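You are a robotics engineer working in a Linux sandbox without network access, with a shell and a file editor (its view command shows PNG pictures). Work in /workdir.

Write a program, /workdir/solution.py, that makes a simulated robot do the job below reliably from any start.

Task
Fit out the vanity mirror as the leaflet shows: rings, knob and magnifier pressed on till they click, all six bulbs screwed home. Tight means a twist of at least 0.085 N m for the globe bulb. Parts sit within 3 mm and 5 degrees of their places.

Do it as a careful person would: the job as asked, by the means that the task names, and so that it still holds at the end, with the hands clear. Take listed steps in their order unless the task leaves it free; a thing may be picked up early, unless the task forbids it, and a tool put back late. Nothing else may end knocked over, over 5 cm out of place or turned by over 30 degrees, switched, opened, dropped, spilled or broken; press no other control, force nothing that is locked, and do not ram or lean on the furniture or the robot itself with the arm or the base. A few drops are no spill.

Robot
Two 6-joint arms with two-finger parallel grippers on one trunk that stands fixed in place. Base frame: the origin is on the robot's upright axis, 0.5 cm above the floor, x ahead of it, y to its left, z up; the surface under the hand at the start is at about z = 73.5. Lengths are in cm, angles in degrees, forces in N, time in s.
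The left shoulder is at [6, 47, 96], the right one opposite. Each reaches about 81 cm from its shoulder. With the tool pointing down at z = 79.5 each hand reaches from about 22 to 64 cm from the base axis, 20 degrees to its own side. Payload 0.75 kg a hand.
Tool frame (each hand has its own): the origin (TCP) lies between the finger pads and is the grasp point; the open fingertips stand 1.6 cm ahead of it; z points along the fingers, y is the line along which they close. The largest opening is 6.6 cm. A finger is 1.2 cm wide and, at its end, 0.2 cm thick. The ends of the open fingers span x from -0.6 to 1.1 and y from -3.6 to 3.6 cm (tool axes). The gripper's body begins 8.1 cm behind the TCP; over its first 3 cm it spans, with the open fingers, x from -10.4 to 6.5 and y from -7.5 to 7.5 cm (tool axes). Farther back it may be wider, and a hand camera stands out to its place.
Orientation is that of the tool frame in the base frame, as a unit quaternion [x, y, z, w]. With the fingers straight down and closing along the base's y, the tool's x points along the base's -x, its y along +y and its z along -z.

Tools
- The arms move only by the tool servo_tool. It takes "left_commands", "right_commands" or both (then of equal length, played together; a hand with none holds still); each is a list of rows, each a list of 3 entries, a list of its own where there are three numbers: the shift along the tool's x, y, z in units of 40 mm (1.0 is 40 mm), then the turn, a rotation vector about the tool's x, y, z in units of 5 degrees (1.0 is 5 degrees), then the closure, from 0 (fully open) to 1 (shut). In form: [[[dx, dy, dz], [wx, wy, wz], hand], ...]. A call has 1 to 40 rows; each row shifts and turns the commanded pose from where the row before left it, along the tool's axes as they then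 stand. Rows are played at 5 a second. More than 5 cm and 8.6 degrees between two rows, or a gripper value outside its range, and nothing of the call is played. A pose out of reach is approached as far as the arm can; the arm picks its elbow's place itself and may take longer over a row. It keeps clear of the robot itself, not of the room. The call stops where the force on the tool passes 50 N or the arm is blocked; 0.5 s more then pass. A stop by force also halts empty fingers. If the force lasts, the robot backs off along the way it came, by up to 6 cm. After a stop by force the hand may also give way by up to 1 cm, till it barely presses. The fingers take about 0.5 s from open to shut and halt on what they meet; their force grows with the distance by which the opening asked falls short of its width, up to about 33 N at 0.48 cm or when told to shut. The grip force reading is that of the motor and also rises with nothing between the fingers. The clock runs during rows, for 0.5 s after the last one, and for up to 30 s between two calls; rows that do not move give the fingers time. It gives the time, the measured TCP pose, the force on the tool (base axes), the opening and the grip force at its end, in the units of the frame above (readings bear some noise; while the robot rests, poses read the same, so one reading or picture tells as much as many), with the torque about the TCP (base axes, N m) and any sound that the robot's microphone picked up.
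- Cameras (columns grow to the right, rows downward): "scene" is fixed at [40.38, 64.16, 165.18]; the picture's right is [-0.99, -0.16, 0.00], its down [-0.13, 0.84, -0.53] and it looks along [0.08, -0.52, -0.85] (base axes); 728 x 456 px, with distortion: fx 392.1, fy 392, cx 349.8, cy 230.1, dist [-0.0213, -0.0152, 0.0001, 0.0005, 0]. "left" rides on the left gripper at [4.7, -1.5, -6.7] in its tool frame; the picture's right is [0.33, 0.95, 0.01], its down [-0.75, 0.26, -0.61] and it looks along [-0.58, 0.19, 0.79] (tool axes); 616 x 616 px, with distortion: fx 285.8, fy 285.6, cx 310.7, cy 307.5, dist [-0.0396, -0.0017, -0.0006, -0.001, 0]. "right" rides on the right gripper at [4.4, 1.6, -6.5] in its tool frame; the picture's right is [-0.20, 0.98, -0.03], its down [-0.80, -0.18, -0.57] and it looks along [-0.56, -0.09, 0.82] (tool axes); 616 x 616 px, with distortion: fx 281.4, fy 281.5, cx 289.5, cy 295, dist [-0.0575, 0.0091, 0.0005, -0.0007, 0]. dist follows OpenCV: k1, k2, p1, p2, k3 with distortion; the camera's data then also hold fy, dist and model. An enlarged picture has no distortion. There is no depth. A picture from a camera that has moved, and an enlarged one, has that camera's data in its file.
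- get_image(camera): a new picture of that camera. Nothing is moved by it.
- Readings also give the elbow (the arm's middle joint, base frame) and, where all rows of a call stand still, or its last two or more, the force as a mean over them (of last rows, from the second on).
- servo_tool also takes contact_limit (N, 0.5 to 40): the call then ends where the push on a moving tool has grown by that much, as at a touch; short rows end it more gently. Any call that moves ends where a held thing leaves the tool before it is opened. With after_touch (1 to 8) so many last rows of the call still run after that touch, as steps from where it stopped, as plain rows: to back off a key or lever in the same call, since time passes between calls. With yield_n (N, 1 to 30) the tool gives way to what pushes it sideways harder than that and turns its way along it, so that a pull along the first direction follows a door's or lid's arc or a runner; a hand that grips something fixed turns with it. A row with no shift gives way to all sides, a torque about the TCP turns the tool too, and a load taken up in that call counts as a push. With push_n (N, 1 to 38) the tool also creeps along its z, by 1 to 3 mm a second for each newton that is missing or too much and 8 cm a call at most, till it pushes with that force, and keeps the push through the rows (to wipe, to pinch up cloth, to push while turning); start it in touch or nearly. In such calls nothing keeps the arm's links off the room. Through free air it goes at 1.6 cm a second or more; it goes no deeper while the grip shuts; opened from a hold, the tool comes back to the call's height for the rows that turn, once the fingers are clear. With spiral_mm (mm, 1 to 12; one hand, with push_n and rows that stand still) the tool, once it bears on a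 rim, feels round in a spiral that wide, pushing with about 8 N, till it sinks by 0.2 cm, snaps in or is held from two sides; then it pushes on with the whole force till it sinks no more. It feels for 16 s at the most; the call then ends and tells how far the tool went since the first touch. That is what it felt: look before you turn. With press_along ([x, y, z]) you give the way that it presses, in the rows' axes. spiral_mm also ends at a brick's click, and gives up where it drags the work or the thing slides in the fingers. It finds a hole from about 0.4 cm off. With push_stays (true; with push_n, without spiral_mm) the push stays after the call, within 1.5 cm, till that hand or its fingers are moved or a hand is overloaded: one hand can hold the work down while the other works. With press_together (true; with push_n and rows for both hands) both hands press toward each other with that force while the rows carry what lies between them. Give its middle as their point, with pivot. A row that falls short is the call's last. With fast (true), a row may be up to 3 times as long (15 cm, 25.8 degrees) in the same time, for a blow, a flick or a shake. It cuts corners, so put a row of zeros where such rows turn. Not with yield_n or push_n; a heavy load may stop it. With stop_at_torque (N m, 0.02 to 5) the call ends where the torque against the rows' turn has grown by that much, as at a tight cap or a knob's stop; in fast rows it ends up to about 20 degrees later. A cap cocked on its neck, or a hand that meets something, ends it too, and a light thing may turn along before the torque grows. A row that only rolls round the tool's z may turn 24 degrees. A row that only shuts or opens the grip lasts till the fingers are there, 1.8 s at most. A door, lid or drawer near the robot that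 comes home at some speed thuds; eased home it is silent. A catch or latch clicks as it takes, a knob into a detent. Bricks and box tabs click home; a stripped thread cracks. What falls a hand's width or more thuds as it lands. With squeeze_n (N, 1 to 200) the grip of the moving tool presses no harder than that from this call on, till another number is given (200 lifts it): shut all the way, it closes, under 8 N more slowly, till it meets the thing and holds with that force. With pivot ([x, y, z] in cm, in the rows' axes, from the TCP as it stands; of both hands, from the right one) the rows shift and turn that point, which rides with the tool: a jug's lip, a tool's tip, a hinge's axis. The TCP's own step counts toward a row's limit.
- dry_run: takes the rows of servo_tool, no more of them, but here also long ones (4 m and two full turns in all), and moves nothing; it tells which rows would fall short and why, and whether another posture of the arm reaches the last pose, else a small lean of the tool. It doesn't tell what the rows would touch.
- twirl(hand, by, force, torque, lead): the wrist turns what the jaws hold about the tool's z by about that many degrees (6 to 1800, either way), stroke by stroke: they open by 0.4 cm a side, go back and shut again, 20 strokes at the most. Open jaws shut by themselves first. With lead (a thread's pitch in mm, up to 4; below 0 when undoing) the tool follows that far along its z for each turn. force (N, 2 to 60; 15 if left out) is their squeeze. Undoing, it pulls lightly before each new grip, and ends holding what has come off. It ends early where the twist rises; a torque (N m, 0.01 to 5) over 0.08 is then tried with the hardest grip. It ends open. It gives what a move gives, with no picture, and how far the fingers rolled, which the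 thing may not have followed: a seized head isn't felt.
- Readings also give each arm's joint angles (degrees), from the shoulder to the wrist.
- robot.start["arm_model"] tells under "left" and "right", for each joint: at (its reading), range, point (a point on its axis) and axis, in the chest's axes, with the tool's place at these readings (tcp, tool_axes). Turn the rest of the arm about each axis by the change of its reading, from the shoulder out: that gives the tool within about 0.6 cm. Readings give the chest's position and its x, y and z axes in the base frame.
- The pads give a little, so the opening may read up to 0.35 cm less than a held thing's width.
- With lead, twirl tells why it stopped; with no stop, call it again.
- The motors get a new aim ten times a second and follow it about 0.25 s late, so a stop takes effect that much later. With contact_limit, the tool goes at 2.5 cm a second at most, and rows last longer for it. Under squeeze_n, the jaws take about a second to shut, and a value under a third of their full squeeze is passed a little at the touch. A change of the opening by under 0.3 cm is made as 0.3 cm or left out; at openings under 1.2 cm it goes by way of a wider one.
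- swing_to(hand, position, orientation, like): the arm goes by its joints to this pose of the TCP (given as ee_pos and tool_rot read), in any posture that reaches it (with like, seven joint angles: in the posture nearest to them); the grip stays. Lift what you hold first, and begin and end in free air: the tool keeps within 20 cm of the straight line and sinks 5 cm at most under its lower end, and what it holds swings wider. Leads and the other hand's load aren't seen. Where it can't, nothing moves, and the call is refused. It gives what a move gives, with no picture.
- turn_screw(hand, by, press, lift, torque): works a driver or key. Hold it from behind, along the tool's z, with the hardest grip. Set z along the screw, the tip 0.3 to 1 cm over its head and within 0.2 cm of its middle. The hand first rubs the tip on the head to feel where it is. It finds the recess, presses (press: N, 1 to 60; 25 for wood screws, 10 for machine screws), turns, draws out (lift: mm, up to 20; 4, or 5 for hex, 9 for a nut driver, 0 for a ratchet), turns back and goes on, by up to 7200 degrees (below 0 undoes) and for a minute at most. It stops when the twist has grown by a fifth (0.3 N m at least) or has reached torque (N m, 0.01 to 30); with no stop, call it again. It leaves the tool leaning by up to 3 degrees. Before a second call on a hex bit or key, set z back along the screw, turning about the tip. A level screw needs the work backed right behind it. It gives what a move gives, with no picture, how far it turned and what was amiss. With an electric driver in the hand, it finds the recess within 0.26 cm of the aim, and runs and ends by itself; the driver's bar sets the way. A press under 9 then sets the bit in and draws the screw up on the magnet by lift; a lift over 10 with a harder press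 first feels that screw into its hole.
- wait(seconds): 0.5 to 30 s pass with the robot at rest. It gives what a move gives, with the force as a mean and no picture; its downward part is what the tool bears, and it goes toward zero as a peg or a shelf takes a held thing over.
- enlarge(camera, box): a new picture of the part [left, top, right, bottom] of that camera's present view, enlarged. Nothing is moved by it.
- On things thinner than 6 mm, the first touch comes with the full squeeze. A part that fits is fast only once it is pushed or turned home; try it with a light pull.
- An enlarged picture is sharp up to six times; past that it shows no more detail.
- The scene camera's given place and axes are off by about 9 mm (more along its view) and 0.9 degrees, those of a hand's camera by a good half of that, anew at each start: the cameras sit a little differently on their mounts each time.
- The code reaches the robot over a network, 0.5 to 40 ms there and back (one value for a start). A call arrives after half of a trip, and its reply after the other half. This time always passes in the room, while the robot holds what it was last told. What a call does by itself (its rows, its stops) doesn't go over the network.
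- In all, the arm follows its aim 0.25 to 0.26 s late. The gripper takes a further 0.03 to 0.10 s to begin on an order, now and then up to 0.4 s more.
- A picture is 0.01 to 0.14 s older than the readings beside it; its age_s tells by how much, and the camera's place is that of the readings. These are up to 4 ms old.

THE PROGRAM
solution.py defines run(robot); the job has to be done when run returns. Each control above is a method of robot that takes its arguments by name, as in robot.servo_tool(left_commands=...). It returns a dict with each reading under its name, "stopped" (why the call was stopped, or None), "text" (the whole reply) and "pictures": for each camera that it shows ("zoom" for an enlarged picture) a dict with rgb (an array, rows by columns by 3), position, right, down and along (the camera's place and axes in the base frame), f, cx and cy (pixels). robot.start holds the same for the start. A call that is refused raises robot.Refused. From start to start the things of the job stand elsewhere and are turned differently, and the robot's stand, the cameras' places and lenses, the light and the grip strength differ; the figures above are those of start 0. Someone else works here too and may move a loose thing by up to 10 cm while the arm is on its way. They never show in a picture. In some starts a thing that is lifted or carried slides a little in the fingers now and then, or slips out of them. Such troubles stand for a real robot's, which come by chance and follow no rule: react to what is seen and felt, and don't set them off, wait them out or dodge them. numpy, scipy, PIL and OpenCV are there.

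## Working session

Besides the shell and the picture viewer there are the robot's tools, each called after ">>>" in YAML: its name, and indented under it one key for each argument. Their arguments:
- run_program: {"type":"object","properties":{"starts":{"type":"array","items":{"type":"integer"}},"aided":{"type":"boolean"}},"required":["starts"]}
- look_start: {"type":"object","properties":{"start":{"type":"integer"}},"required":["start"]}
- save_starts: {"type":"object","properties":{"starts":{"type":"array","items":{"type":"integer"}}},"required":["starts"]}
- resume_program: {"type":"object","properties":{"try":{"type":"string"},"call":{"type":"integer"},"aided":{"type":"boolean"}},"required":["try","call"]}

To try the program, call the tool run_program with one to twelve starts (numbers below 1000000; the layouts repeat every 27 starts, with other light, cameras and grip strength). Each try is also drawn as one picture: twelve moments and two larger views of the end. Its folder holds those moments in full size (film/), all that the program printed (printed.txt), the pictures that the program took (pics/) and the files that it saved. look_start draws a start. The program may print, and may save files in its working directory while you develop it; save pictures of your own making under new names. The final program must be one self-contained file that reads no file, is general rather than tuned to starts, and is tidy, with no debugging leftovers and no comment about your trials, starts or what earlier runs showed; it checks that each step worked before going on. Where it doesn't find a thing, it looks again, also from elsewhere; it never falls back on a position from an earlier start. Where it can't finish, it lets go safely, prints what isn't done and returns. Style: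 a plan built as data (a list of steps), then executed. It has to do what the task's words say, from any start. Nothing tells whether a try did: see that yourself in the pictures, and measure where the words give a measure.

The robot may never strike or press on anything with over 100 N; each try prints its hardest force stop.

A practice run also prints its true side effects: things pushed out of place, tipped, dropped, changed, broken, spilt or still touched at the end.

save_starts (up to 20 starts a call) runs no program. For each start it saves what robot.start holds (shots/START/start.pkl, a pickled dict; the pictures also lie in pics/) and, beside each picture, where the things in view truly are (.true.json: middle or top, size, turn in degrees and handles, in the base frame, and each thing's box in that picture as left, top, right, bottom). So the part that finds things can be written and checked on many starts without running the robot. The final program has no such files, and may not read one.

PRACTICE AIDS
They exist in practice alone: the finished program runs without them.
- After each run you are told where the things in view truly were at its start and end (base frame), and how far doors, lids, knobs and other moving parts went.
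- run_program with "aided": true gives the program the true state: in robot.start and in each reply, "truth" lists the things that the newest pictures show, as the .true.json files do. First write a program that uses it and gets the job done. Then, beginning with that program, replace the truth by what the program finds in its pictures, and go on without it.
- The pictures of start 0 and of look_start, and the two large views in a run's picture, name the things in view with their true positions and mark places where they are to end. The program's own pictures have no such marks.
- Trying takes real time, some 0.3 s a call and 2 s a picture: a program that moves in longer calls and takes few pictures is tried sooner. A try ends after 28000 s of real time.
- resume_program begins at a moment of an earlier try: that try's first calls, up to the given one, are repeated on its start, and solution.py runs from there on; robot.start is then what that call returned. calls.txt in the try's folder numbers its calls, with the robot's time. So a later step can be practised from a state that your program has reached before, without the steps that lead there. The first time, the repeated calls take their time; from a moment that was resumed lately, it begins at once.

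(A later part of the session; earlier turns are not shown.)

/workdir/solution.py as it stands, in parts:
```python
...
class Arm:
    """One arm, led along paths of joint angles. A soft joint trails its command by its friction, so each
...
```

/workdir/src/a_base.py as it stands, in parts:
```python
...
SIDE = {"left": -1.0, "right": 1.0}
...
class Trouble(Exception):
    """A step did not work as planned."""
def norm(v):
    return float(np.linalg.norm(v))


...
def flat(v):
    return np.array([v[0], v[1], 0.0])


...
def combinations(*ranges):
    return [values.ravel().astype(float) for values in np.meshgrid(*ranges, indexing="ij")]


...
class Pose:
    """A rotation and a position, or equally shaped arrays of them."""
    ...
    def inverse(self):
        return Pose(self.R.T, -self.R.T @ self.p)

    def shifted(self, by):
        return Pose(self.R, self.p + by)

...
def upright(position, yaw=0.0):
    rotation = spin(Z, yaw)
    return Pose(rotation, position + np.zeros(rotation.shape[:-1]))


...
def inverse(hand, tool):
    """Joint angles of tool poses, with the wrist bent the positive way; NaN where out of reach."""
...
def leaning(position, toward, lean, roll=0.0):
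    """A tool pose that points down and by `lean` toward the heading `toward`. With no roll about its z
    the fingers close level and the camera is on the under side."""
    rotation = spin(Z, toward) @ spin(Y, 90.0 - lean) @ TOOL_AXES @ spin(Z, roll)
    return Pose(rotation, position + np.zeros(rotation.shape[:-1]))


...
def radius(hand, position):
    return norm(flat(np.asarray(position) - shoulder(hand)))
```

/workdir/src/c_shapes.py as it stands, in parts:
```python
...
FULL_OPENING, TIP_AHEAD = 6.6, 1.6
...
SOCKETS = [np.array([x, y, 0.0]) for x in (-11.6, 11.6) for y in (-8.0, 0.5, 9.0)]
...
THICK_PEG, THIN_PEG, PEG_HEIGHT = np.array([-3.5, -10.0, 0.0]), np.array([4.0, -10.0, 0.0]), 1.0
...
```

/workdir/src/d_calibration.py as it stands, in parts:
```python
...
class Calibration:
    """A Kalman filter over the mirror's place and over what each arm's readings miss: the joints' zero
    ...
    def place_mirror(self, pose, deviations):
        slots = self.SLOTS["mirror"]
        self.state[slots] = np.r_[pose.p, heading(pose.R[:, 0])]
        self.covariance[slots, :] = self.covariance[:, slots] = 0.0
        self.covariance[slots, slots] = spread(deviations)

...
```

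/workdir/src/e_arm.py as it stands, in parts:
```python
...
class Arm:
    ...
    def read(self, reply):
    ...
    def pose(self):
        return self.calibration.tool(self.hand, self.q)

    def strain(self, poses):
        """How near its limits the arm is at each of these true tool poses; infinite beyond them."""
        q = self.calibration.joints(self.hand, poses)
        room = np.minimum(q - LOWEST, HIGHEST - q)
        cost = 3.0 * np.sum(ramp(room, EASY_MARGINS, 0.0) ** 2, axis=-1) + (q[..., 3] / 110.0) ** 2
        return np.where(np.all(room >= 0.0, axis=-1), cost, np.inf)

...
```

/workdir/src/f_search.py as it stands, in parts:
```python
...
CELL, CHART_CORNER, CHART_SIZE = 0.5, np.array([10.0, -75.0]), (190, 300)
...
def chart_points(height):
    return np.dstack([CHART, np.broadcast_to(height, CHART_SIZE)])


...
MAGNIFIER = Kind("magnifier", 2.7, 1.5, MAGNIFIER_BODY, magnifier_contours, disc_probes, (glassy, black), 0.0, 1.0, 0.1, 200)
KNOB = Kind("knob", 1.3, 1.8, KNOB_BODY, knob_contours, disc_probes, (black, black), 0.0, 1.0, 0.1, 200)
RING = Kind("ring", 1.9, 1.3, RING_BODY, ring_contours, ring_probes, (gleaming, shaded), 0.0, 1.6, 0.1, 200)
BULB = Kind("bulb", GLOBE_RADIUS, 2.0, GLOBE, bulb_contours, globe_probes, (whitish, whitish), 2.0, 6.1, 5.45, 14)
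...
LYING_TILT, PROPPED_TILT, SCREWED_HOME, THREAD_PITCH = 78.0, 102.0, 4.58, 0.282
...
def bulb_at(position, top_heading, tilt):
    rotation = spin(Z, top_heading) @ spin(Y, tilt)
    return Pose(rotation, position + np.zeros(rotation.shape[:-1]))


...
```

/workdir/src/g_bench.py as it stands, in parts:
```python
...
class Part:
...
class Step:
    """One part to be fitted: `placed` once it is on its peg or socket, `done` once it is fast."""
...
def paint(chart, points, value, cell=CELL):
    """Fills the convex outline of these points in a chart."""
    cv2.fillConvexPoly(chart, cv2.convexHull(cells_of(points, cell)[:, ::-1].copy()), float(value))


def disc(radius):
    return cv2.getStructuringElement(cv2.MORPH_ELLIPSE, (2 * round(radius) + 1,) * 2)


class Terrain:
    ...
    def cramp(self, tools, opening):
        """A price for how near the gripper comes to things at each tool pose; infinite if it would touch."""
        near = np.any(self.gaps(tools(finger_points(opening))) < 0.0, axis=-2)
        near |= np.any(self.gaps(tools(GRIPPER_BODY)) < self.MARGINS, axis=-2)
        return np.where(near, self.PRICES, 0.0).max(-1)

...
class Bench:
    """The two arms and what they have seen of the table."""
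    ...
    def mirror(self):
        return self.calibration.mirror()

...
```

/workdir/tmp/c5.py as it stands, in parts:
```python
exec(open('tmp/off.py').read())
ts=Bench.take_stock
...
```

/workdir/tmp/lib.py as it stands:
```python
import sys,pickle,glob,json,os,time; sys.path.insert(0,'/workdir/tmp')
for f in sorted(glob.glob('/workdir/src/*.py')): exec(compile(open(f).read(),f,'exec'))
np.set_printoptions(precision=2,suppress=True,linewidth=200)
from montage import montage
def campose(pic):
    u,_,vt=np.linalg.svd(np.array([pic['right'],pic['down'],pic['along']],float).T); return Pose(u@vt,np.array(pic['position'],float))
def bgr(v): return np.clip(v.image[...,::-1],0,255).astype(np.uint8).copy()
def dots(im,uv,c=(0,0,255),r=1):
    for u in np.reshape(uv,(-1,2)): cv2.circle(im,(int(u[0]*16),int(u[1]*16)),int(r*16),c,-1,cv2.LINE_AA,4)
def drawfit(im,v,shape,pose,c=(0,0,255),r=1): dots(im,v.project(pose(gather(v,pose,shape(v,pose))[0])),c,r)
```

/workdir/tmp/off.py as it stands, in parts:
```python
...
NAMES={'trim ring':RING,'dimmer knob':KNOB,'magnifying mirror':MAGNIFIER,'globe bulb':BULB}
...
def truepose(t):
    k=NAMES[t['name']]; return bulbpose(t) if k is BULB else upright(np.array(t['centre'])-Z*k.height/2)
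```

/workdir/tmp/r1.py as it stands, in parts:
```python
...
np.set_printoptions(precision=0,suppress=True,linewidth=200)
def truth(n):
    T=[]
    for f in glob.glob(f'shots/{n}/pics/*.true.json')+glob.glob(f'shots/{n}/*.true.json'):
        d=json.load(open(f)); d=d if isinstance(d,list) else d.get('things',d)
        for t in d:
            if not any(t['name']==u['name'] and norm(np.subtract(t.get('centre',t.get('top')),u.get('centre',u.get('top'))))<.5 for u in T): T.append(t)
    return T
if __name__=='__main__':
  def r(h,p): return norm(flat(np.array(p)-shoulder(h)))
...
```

View /workdir/start0/pics/000_scene.png

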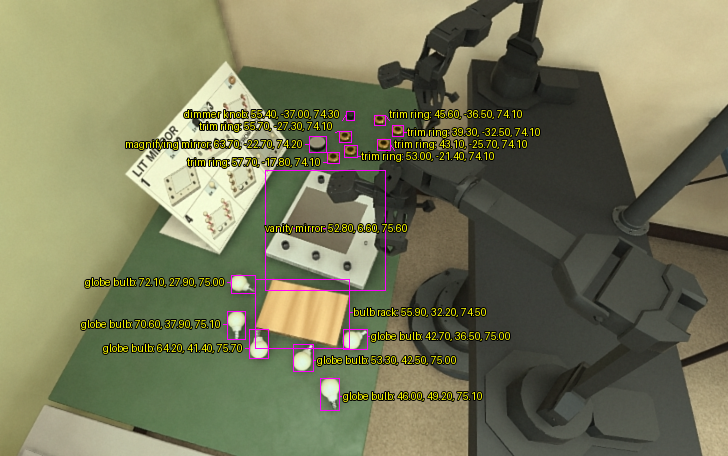

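```bash
cd /workdir && cat > src/h_routes.py <<'EOF'


# ---------------------------------------------------------------- choosing holds and routes

LEANS, YAWS = (0, 10, 20, 30, 38, 45, 52), np.arange(0.0, 360.0, 15.0)
TIP_CORNERS = np.array([[-0.095, 0.0, TIP_AHEAD], [0.945, 0.0, TIP_AHEAD]])
GLOBE_IN_HAND = np.array([0.35, 0.0, 0.3])
ON_THE_GLASS = np.transpose(combinations((-3.5, 0.0, 3.5), (-1.5, 3.0, 7.5), (0.0,)))
RELAY_PRICE, DETOUR_PRICE = 12.0, 40.0


@dataclass
class Move:
    """An arm takes a part by `hold`, its tool pose in the part's frame, to a seat or to the pose `relay`."""
    cost: float
    arm: Arm
    part: Part
    hold: Pose
    relay: Pose = None


def anchored(rotations, own_point, position):
    """The tool poses with these rotations that have a point of their own at this position."""
    return Pose(rotations, position - (rotations @ own_point[..., None])[..., 0])


def hovering(tools):
    return tools.shifted(1.5 * Z - 3.5 * tools.R[..., 2])


def lean_of(tools):
    return np.degrees(np.arccos(np.clip(-tools.R[..., 2, 2], -1.0, 1.0)))


def holds_on(kind, pose):
    """The tool poses that grip a part which lies like this, in the part's frame."""
    if kind is BULB:
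        rotations = leaning(pose.p, *combinations(YAWS, LEANS, range(0, 360, 20))).R
        holds = pose.inverse() @ anchored(rotations, GLOBE_IN_HAND, pose.p)
        return holds[np.abs(holds.R[:, 2, 1]) < 0.7]
    towards, leans = combinations(YAWS, (-30, -15) + LEANS)
    holds = anchored(leaning(pose.p, towards, leans).R, [0.42, 0.0, 1.2] + 0.004 * leans[:, None] * X, np.zeros(3))
    return holds.shifted(Z * (0.2 * kind.height - holds(TIP_CORNERS)[..., 2:].min(1)))


def efforts(arm, tools, opening, terrain):
    """How awkward it is to come down to each of these tool poses; infinite where it can't be done."""
    costs = arm.strain(tools) + (lean_of(tools) / 35.0) ** 2
    for more in (lambda poses: 0.3 * arm.strain(poses.shifted(6.0 * Z)), lambda poses: terrain.cramp(poses, opening),
                 lambda poses: 0.5 * terrain.cramp(hovering(poses), FULL_OPENING)):
        usable = np.isfinite(costs)
        costs[usable] += more(tools[usable])
    return costs


def some_usable(holds, costs, count):
    """The cheapest of the holds, and others spread evenly over all that are usable."""
    order = np.argsort(costs)[:np.isfinite(costs).sum()]
    chosen = order[np.unique((np.linspace(0.0, 0.999, count) ** 2 * len(order)).astype(int))] if len(order) else order
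    return holds[chosen], costs[chosen]


class Router:
    """Finds the easiest way to bring a part to a step's seat: straight, or by laying it down once between."""

    def __init__(self, bench, step):
        self.bench, self.kind, self.terrain = bench, step.kind, bench.terrain()
        self.seats = upright(bench.mirror(step.seat) + Z * step.kind.resting, YAWS)

    def seating(self, arm, holds, slack=0.0):
        """The effort of seating the part by each hold, for each yaw. A bulb's base has to face the camera."""
        base = -holds.R[:, 2]
        fitting = (base[:, 0] > 0.55 - slack) & (np.abs(base[:, 1]) < 0.35 + slack) | (self.kind is not BULB)
        costs = np.full((len(base), len(YAWS)), np.inf)
        costs[fitting] = efforts(arm, self.seats @ holds[fitting][:, None], self.kind.opening, self.terrain)
        return costs

    def lying_at(self, place):
        position, yaws = place + Z * self.kind.lying, YAWS[::2]
        return bulb_at(position, yaws, LYING_TILT) if self.kind is BULB else upright(position, yaws)

    def free_places(self):
        bench = self.bench
        bare = (self.terrain.layers[::2, ::2, 0] < bench.table + 0.1) & (bench.on_table > 0)
        free = cv2.erode(np.uint8(bare), disc(6.5 / CELL))[::6, ::6] > 0
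        places = [place for place in chart_points(bench.table)[::6, ::6][free]
                  if 25.0 < min(radius(hand, place) for hand in SIDE) < 58.0]
        return places[::len(places) // 24 + 1] + [place for place in bench.mirror(ON_THE_GLASS)
                                                  if all(norm(flat(part.pose.p - place)) > 9.0 for part in bench.loose)]

    def best_move(self):
        picks, moves = [], []
        for part in self.bench.loose:
            if part.kind is self.kind:
                holds, terrain = holds_on(self.kind, part.pose), self.bench.terrain(without=part)
                for arm in self.bench.arms:
                    costs = efforts(arm, part.pose @ holds, self.kind.opening, terrain)
                    if np.isfinite(costs).any():
                        picks.append((arm, part, holds[np.isfinite(costs)], costs[np.isfinite(costs)]))
        if not picks:
            raise Trouble(f"no {self.kind.name} lies within reach")
        for arm, part, holds, costs in picks:
            costs = costs + self.seating(arm, holds).min(1)
            moves.append(Move(costs.min(), arm, part, holds[costs.argmin()]))
        if min(move.cost for move in moves) > RELAY_PRICE + 4.0:
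            onward = self.onward()
            for arm, part, holds, costs in sorted(picks, key=lambda pick: pick[3].min())[:4]:
                moves += self.relays(arm, part, *some_usable(holds, costs, 100), onward)
        move = min(moves, key=lambda move: move.cost)
        if not np.isfinite(move.cost):
            raise Trouble(f"there is no way to bring a {self.kind.name} to its place")
        return move

    def onward(self):
        """For each free place, the ways in which the part can lie there and the effort from there to its seat."""
        holds, onward = holds_on(self.kind, self.lying_at(np.zeros(3))[0]), []
        usable = [(arm, *some_usable(holds, self.seating(arm, holds).min(1), 120)) for arm in self.bench.arms]
        for place in self.free_places():
            poses = self.lying_at(place)
            costs = np.full(len(poses.p), DETOUR_PRICE + 0.3 * norm(place - self.seats.p[0]))
            for arm, own, seating in usable:
                picking = efforts(arm, poses[:, None] @ own, self.kind.opening, self.terrain)
                costs = np.minimum(costs, np.min(picking + seating, axis=1, initial=np.inf))
            onward.append((poses, costs))
        return onward

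    def relays(self, arm, part, holds, picking, onward):
        moves = []
        for poses, rest in onward:
            costs = picking + efforts(arm, poses[:, None] @ holds, self.kind.opening, self.terrain) + rest[:, None]
            lie, hold = np.unravel_index(costs.argmin(), costs.shape)
            moves.append(Move(costs.min() + RELAY_PRICE, arm, part, holds[hold], poses[lie]))
        return moves
EOF
python - <<'EOF'
import json,glob
exec(open('/workdir/tmp/r1.py').read().split("if __name__")[0])
for t in truth(23): print(t)
EOF
```

```text
{'name': 'vanity mirror', 'centre': [48.3, 4.7, 75.7], 'size': [30.0, 27.0, 4.2], 'yaw': -179.0, 'tilt': 0, 'foot_top_z': [73.6, 77.8], 'box': [322, 183, 474, 301]}
{'name': 'trim ring', 'centre': [65.6, -25.0, 74.2], 'size': [3.8, 3.6, 1.3], 'yaw': 138.0, 'tilt': 0, 'foot_top_z': [73.6, 74.9], 'box': [395, 142, 407, 154]}
{'name': 'trim ring', 'centre': [50.1, -40.7, 74.2], 'size': [3.8, 3.6, 1.3], 'yaw': -125.0, 'tilt': 0, 'foot_top_z': [73.6, 74.9], 'box': [462, 130, 475, 142]}
{'name': 'trim ring', 'centre': [52.1, -19.8, 74.2], 'size': [3.8, 3.6, 1.3], 'yaw': 132.0, 'tilt': 0, 'foot_top_z': [73.6, 74.9], 'box': [424, 171, 438, 183]}
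{'name': 'trim ring', 'centre': [43.5, -22.6, 74.2], 'size': [3.8, 3.6, 1.3], 'yaw': -7.0, 'tilt': 0, 'foot_top_z': [73.6, 74.9], 'box': [456, 177, 469, 190]}
{'name': 'trim ring', 'centre': [71.0, -18.8, 74.2], 'size': [3.8, 3.6, 1.3], 'yaw': 18.0, 'tilt': 0, 'foot_top_z': [73.6, 74.9], 'box': [369, 147, 381, 160]}
{'name': 'trim ring', 'centre': [60.6, -33.0, 74.2], 'size': [3.8, 3.6, 1.3], 'yaw': 46.0, 'tilt': 0, 'foot_top_z': [73.6, 74.9], 'box': [422, 133, 434, 143]}
{'name': 'globe bulb', 'centre': [62.2, 26.0, 75.1], 'size': [4.0, 3.8, 6.5], 'yaw': 55.0, 'tilt': 72, 'foot_top_z': [72.3, 77.9], 'box': [296, 267, 312, 293]}
{'name': 'globe bulb', 'centre': [45.0, 39.7, 75.1], 'size': [4.0, 3.8, 6.5], 'yaw': 24.0, 'tilt': 72, 'foot_top_z': [71.5, 78.7], 'box': [321, 351, 340, 381]}
{'name': 'globe bulb', 'centre': [32.0, 31.6, 75.1], 'size': [4.0, 3.8, 6.5], 'yaw': -97.0, 'tilt': 72, 'foot_top_z': [72.3, 77.9], 'box': [386, 357, 412, 380]}
{'name': 'globe bulb', 'centre': [44.6, 25.8, 77.3], 'size': [4.0, 3.8, 6.5], 'yaw': 160.0, 'tilt': 0, 'foot_top_z': [74.1, 80.6], 'box': [356, 302, 373, 320]}
{'name': 'globe bulb', 'centre': [35.8, 37.8, 75.1], 'size': [4.0, 3.8, 6.5], 'yaw': 149.0, 'tilt': 72, 'foot_top_z': [72.3, 77.9], 'box': [354, 375, 382, 394]}
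{'name': 'globe bulb', 'centre': [62.5, 35.2, 75.1], 'size': [4.0, 3.8, 6.5], 'yaw': 32.0, 'tilt': 72, 'foot_top_z': [72.3, 77.9], 'box': [272, 295, 290, 323]}
{'name': 'dimmer knob', 'centre': [46.2, -32.4, 74.4], 'size': [2.6, 2.6, 1.8], 'yaw': -95.0, 'tilt': 0, 'foot_top_z': [73.6, 75.3], 'box': [464, 152, 474, 162]}
{'name': 'magnifying mirror', 'centre': [57.8, -25.4, 74.3], 'size': [5.4, 5.4, 1.5], 'yaw': -33.0, 'tilt': 0, 'foot_top_z': [73.6, 75.1], 'box': [415, 148, 433, 165]}
{'name': 'bulb rack', 'centre': [44.8, 29.2, 74.6], 'size': [12.4, 19.4, 2.1], 'yaw': -94.0, 'tilt': 0, 'foot_top_z': [73.6, 75.7], 'box': [307, 285, 406, 376]}
```

```bash
cd /workdir && cat > tmp/p1.py <<'EOF'
exec(open('tmp/off.py').read())
src=open('tmp/r1.py').read(); exec(src[src.index('def truth'):src.index('if __name__')])
def fake(n):
    T=truth(n); m=[t for t in T if t['name']=='vanity mirror']
    if not m: return None
    B=Bench.__new__(Bench); B.calibration=Calibration(); B.arms=[]
    for h in SIDE:
        a=Arm.__new__(Arm); a.hand=h; a.calibration=B.calibration; B.arms.append(a)
    B.calibration.place_mirror(upright(np.add(m[0]['centre'],[0,0,.5]),m[0]['yaw']),[1,1,1,1])
    B.loose=[]; B.leaflet=None; B.plan=[]
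    for t in T:
        if t['name'] in NAMES:
            P=truepose(t)
            if NAMES[t['name']] is BULB and t['tilt']<5: P=upright(P.p)
            B.loose.append(Part(NAMES[t['name']],P))
    r=[t for t in T if t['name']=='bulb rack'][0]; B.rack=upright([*r['centre'][:2],B.table],r['yaw'])
    B.on_table=np.zeros(CHART_SIZE,np.uint8); paint(B.on_table,np.transpose(combinations((27,80),(-52,55))),1)
    return B
def steps(B):
    hand=min(SIDE,key=lambda h:sum(radius(h,p.pose.p) for p in B.loose if p.kind is BULB))
    S=sorted(SOCKETS,key=lambda s:-radius(hand,B.mirror(s)))
    return [Step(KNOB,THIN_PEG),Step(MAGNIFIER,THICK_PEG)]+[Step(k,s) for k in (RING,BULB) for s in S]
def simulate(B):
    B.plan=steps(B); out=[]
    for s in B.plan:
        txt=s.kind.name[0].upper()
        try:
            for k in range(4):
                r=Router(B,s); m=r.best_move(); L=lean_of(m.part.pose@m.hold)
                if m.relay is None:
                    c=r.seating(m.arm,m.hold[None])[0]; txt+=f"{m.arm.hand[0]}{L:.0f}/{lean_of(r.seats[c.argmin()]@m.hold):.0f}:{m.cost:.0f}"
                    B.loose.remove(m.part); s.placed=s.done=True; break
                txt+=f"{m.arm.hand[0]}{L:.0f}{'g' if m.relay.p[2]>B.table+2.3 else 't'}:{m.cost:.0f}>"; m.part.pose=m.relay
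        except Trouble as e: txt+='!!'+str(e)[:12]
        out.append(txt)
    return ' '.join(out)
if __name__=='__main__':
  for n in map(int,sys.argv[1:]) if sys.argv[1:] else range(27):
    B=fake(n)
    if B: t0=time.time(); s=simulate(B); print(n,len([1 for p in B.loose]),round(time.time()-t0),s,flush=True)
EOF
(timeout 550 python tmp/p1.py 0 2 3 4 5 6 8 9 10 12 13 > tmp/o1.txt 2>&1 &  timeout 550 python tmp/p1.py 14 15 17 18 19 21 22 23 24 25 26 > tmp/o2.txt 2>&1; wait); cat tmp/o1.txt tmp/o2.txt
```

```text
0 0 6 Kr15/15:1 Mr38/38:3 Rr30/30:2 Rr10/10:1 Rr30g:15>l20/20:1 Rr0/0:1 Rr30g:14>l10/10:1 Rr30g:14>l10/10:1 Bl20/60:7 Bl38/34:3 Bl38/70:7 Bl20/52:9 Bl20t:18>l38/42:4 Bl38t:19>l38/40:3
2 1 5 Kr0/0:1 M!!no magnifier Rr10/10:1 Rr0/0:1 Rr0/0:1 Rr10g:13>l0/0:1 Rr10g:13>l0/0:1 Rr45/45:6 Bl20/60:5 Bl20/60:5 Bl10/64:7 Bl10/72:8 Bl10t:18>l30/48:4 B!!no bulb lies
3 3 4 Kr0/0:1 Mr0/0:0 Rr0/0:1 Rr0/0:1 Rr0/0:1 Rr45/45:4 Rr30/30:2 Rr15/15:1 Bl20g:16>r38/40:4 Bl20g:17>r20/58:4 Bl20/61:11 B!!no bulb lies B!!no bulb lies B!!no bulb lies
4 2 3 Kr0/0:1 Mr10/10:0 Rr15/15:1 Rr0/0:1 Rr0/0:1 Rl30/30:8 Rr10g:13>l10/10:1 Rr30/30:2 Bl20/60:6 Bl38/42:4 Bl30/51:5 Bl10/75:14 B!!no bulb lies B!!no bulb lies
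5 1 6 Kr20/20:2 Mr10/10:0 Rl38/38:4 Rr0t:13>l10/10:1 Rr0t:13>l10/10:1 Rr0/0:1 Rr20/20:1 Rr45/45:10 Bl30/43:3 Bl38/42:4 Bl10/65:5 Bl30/52:6 Bl10/77:14 B!!no bulb lies
6 0 4 Kr0/0:1 Mr10/10:0 Rr15/15:1 Rr0/0:1 Rr0/0:1 Rr10g:13>l10/10:1 Rr45/45:6 Rr45/45:13 Bl20/52:4 Bl30/50:4 Bl20/60:4 Bl38/42:5 Bl30/55:7 Bl10/76:10
8 1 6 Kl0/0:1 M!!no magnifier Rr20/20:1 Rr0/0:1 Rr0/0:1 Rr15g:13>l0/0:1 Rr15g:13>l0/0:1 Rr45/45:6 Bl38/42:3 Bl30/42:4 Bl20/60:4 Bl20/60:10 Bl30g:17>l38/40:4 Bl10t:21>l38/40:3
9 0 5 Kr0/0:1 Mr10/10:0 Rr10/10:1 Rr0/0:1 Rr0/0:1 Rr10g:13>l15/15:1 Rr45/45:7 Rr30/30:2 Bl0g:16>r30/48:4 Bl38/42:4 Bl30/51:4 Bl20/60:4 Bl10/64:6 Bl10/77:12
10 1 5 Kr15/15:1 Mr0/0:0 Rr0/0:1 Rr0/0:1 Rr0/0:1 Rr0g:13>l10/10:1 Rr38/38:3 R!!no ring lies Bl20/60:5 Bl20/60:5 Bl30/50:5 Bl10/73:13 Bl30t:23>l38/40:3 Bl52t:29>l38/42:4
12 1 6 Kr0/0:1 Mr0/0:0 Rr0/0:1 Rr0/0:1 Rr0/0:1 Rr30/30:2 Rr10/10:1 Rr15/15:1 Bl10g:16>r30/48:4 Bl10g:16>r30/49:4 Bl20/60:7 Bl30/42:5 Bl0t:21>l38/40:3 B!!no bulb lies
13 0 5 Kr0/0:1 Mr10/10:0 Rr0/0:1 Rr0/0:1 Rr0/0:1 Rr52/52:11 Rr38/38:3 Rr20/20:1 Bl10g:16>r30/48:4 Bl38/42:5 Bl30/56:6 Bl38/47:6 Bl30t:19>l38/40:3 Bl10t:21>l30/48:4
14 2 3 Kr0/0:1 Mr30/30:2 Rr10/10:1 Rr0/0:1 Rr0/0:1 Rr0g:13>l10/10:1 Rr45/45:6 Rr30/30:3 Bl20/62:5 Bl20/60:6 Bl20/61:6 Bl0/80:10 B!!no bulb lies B!!no bulb lies
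15 1 7 Kr15/15:1 Mr30/30:1 Rr10/10:1 Rr20/20:1 Rr38/38:4 Rr0/0:1 Rr0/0:1 Rr0/0:1 Bl10g:16>r38/40:4 Bl20g:16>r38/40:4 Bl20/53:4 Bl10t:16>l38/42:4 Bl10t:16>l30/48:4 B!!no bulb lies
17 1 6 Kr20/20:3 Mr0/0:0 Rr0/0:1 Rr0/0:1 Rr0/0:1 Rr0g:13>l20/20:1 Rr38/38:4 Rr30/30:2 Bl10g:16>r38/40:4 Bl30/50:5 Bl30/51:5 Bl30/54:6 Bl0t:21>l38/40:3 B!!no bulb lies
18 0 4 Kr20/20:1 Mr0/0:0 Rr10/10:1 Rr0/0:1 Rr0/0:1 Rr0g:13>l0/0:1 Rr45/45:6 Rr30/30:8 Bl20/52:4 Bl38/40:5 Bl30/53:6 Bl10/68:6 Bl10/73:13 Bl10t:16>l30/48:3
19 1 5 Kr30/30:2 Mr10/10:0 Rr10/10:1 Rr0/0:1 Rr0/0:1 Rr10g:13>l15/15:1 Rr15g:13>l10/10:1 Rr38/38:4 Bl20/61:9 Bl20/53:4 Bl30/45:5 Bl10/78:7 Bl10/72:8 B!!no bulb lies
21 0 8 Kr0/0:1 Mr0/0:0 Rr30/30:2 Rr38/38:3 Rr10g:15>l38/38:3 Rr0/0:1 Rr10/10:1 Rr20/20:1 Bl10g:16>r30/48:4 Bl20/57:7 Bl20/53:4 Bl10t:16>l30/48:4 Bl20t:18>l30/48:4 Bl10t:21>l38/40:3
22 1 5 Kr10/10:1 Mr30/30:2 Rr0/0:1 Rr15/15:1 Rr0/0:1 Rr38/38:3 Rr10/10:1 Rr30/30:2 Bl0g:16>r30/48:4 Bl38/42:3 Bl10/71:13 Bl20g:16>r38/40:4 Bl38t:24>l30/49:4 B!!no bulb lies
23 0 5 Kr45/45:7 Mr10g:12>l0/0:0 Rr30/30:2 Rr52/52:12 Rr0g:13>l15/15:1 Rr0/0:1 Rr15/15:1 Rr38/38:5 Bl20/52:5 Bl38/38:2 Bl30/42:4 Bl10/65:5 Bl10t:16>l30/48:4 Bl10/78:10
24 1 5 Kr0/0:1 Mr0/0:0 Rr0/0:1 Rr0/0:1 Rr0/0:1 Rr45/45:4 Rr30/30:2 Rr15/15:1 Bl10g:16>r30/48:4 Bl30/50:4 Bl10/62:5 Bl20/62:6 Bl20t:18>l38/40:3 B!!no bulb lies
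25 0 5 Kr10/10:1 Mr0/0:0 Rr0/0:1 Rr0/0:1 Rr0/0:1 Rr30/30:2 Rr15/15:1 Rr10/10:1 Bl0g:16>r30/48:4 Bl45/45:3 Bl38/46:5 Bl30/51:6 Bl38/49:7 Bl30t:23>l38/40:3
26 0 3 Kr10/10:1 Mr0/0:0 Rr0/0:1 Rr0/0:1 Rr0/0:1 Rr30/30:2 Rr20/20:1 Rr10/10:1 Br30/43:8 Bl30/50:4 Bl38/42:5 Bl20/60:6 Bl10/81:15 Bl20t:21>l38/42:4
```

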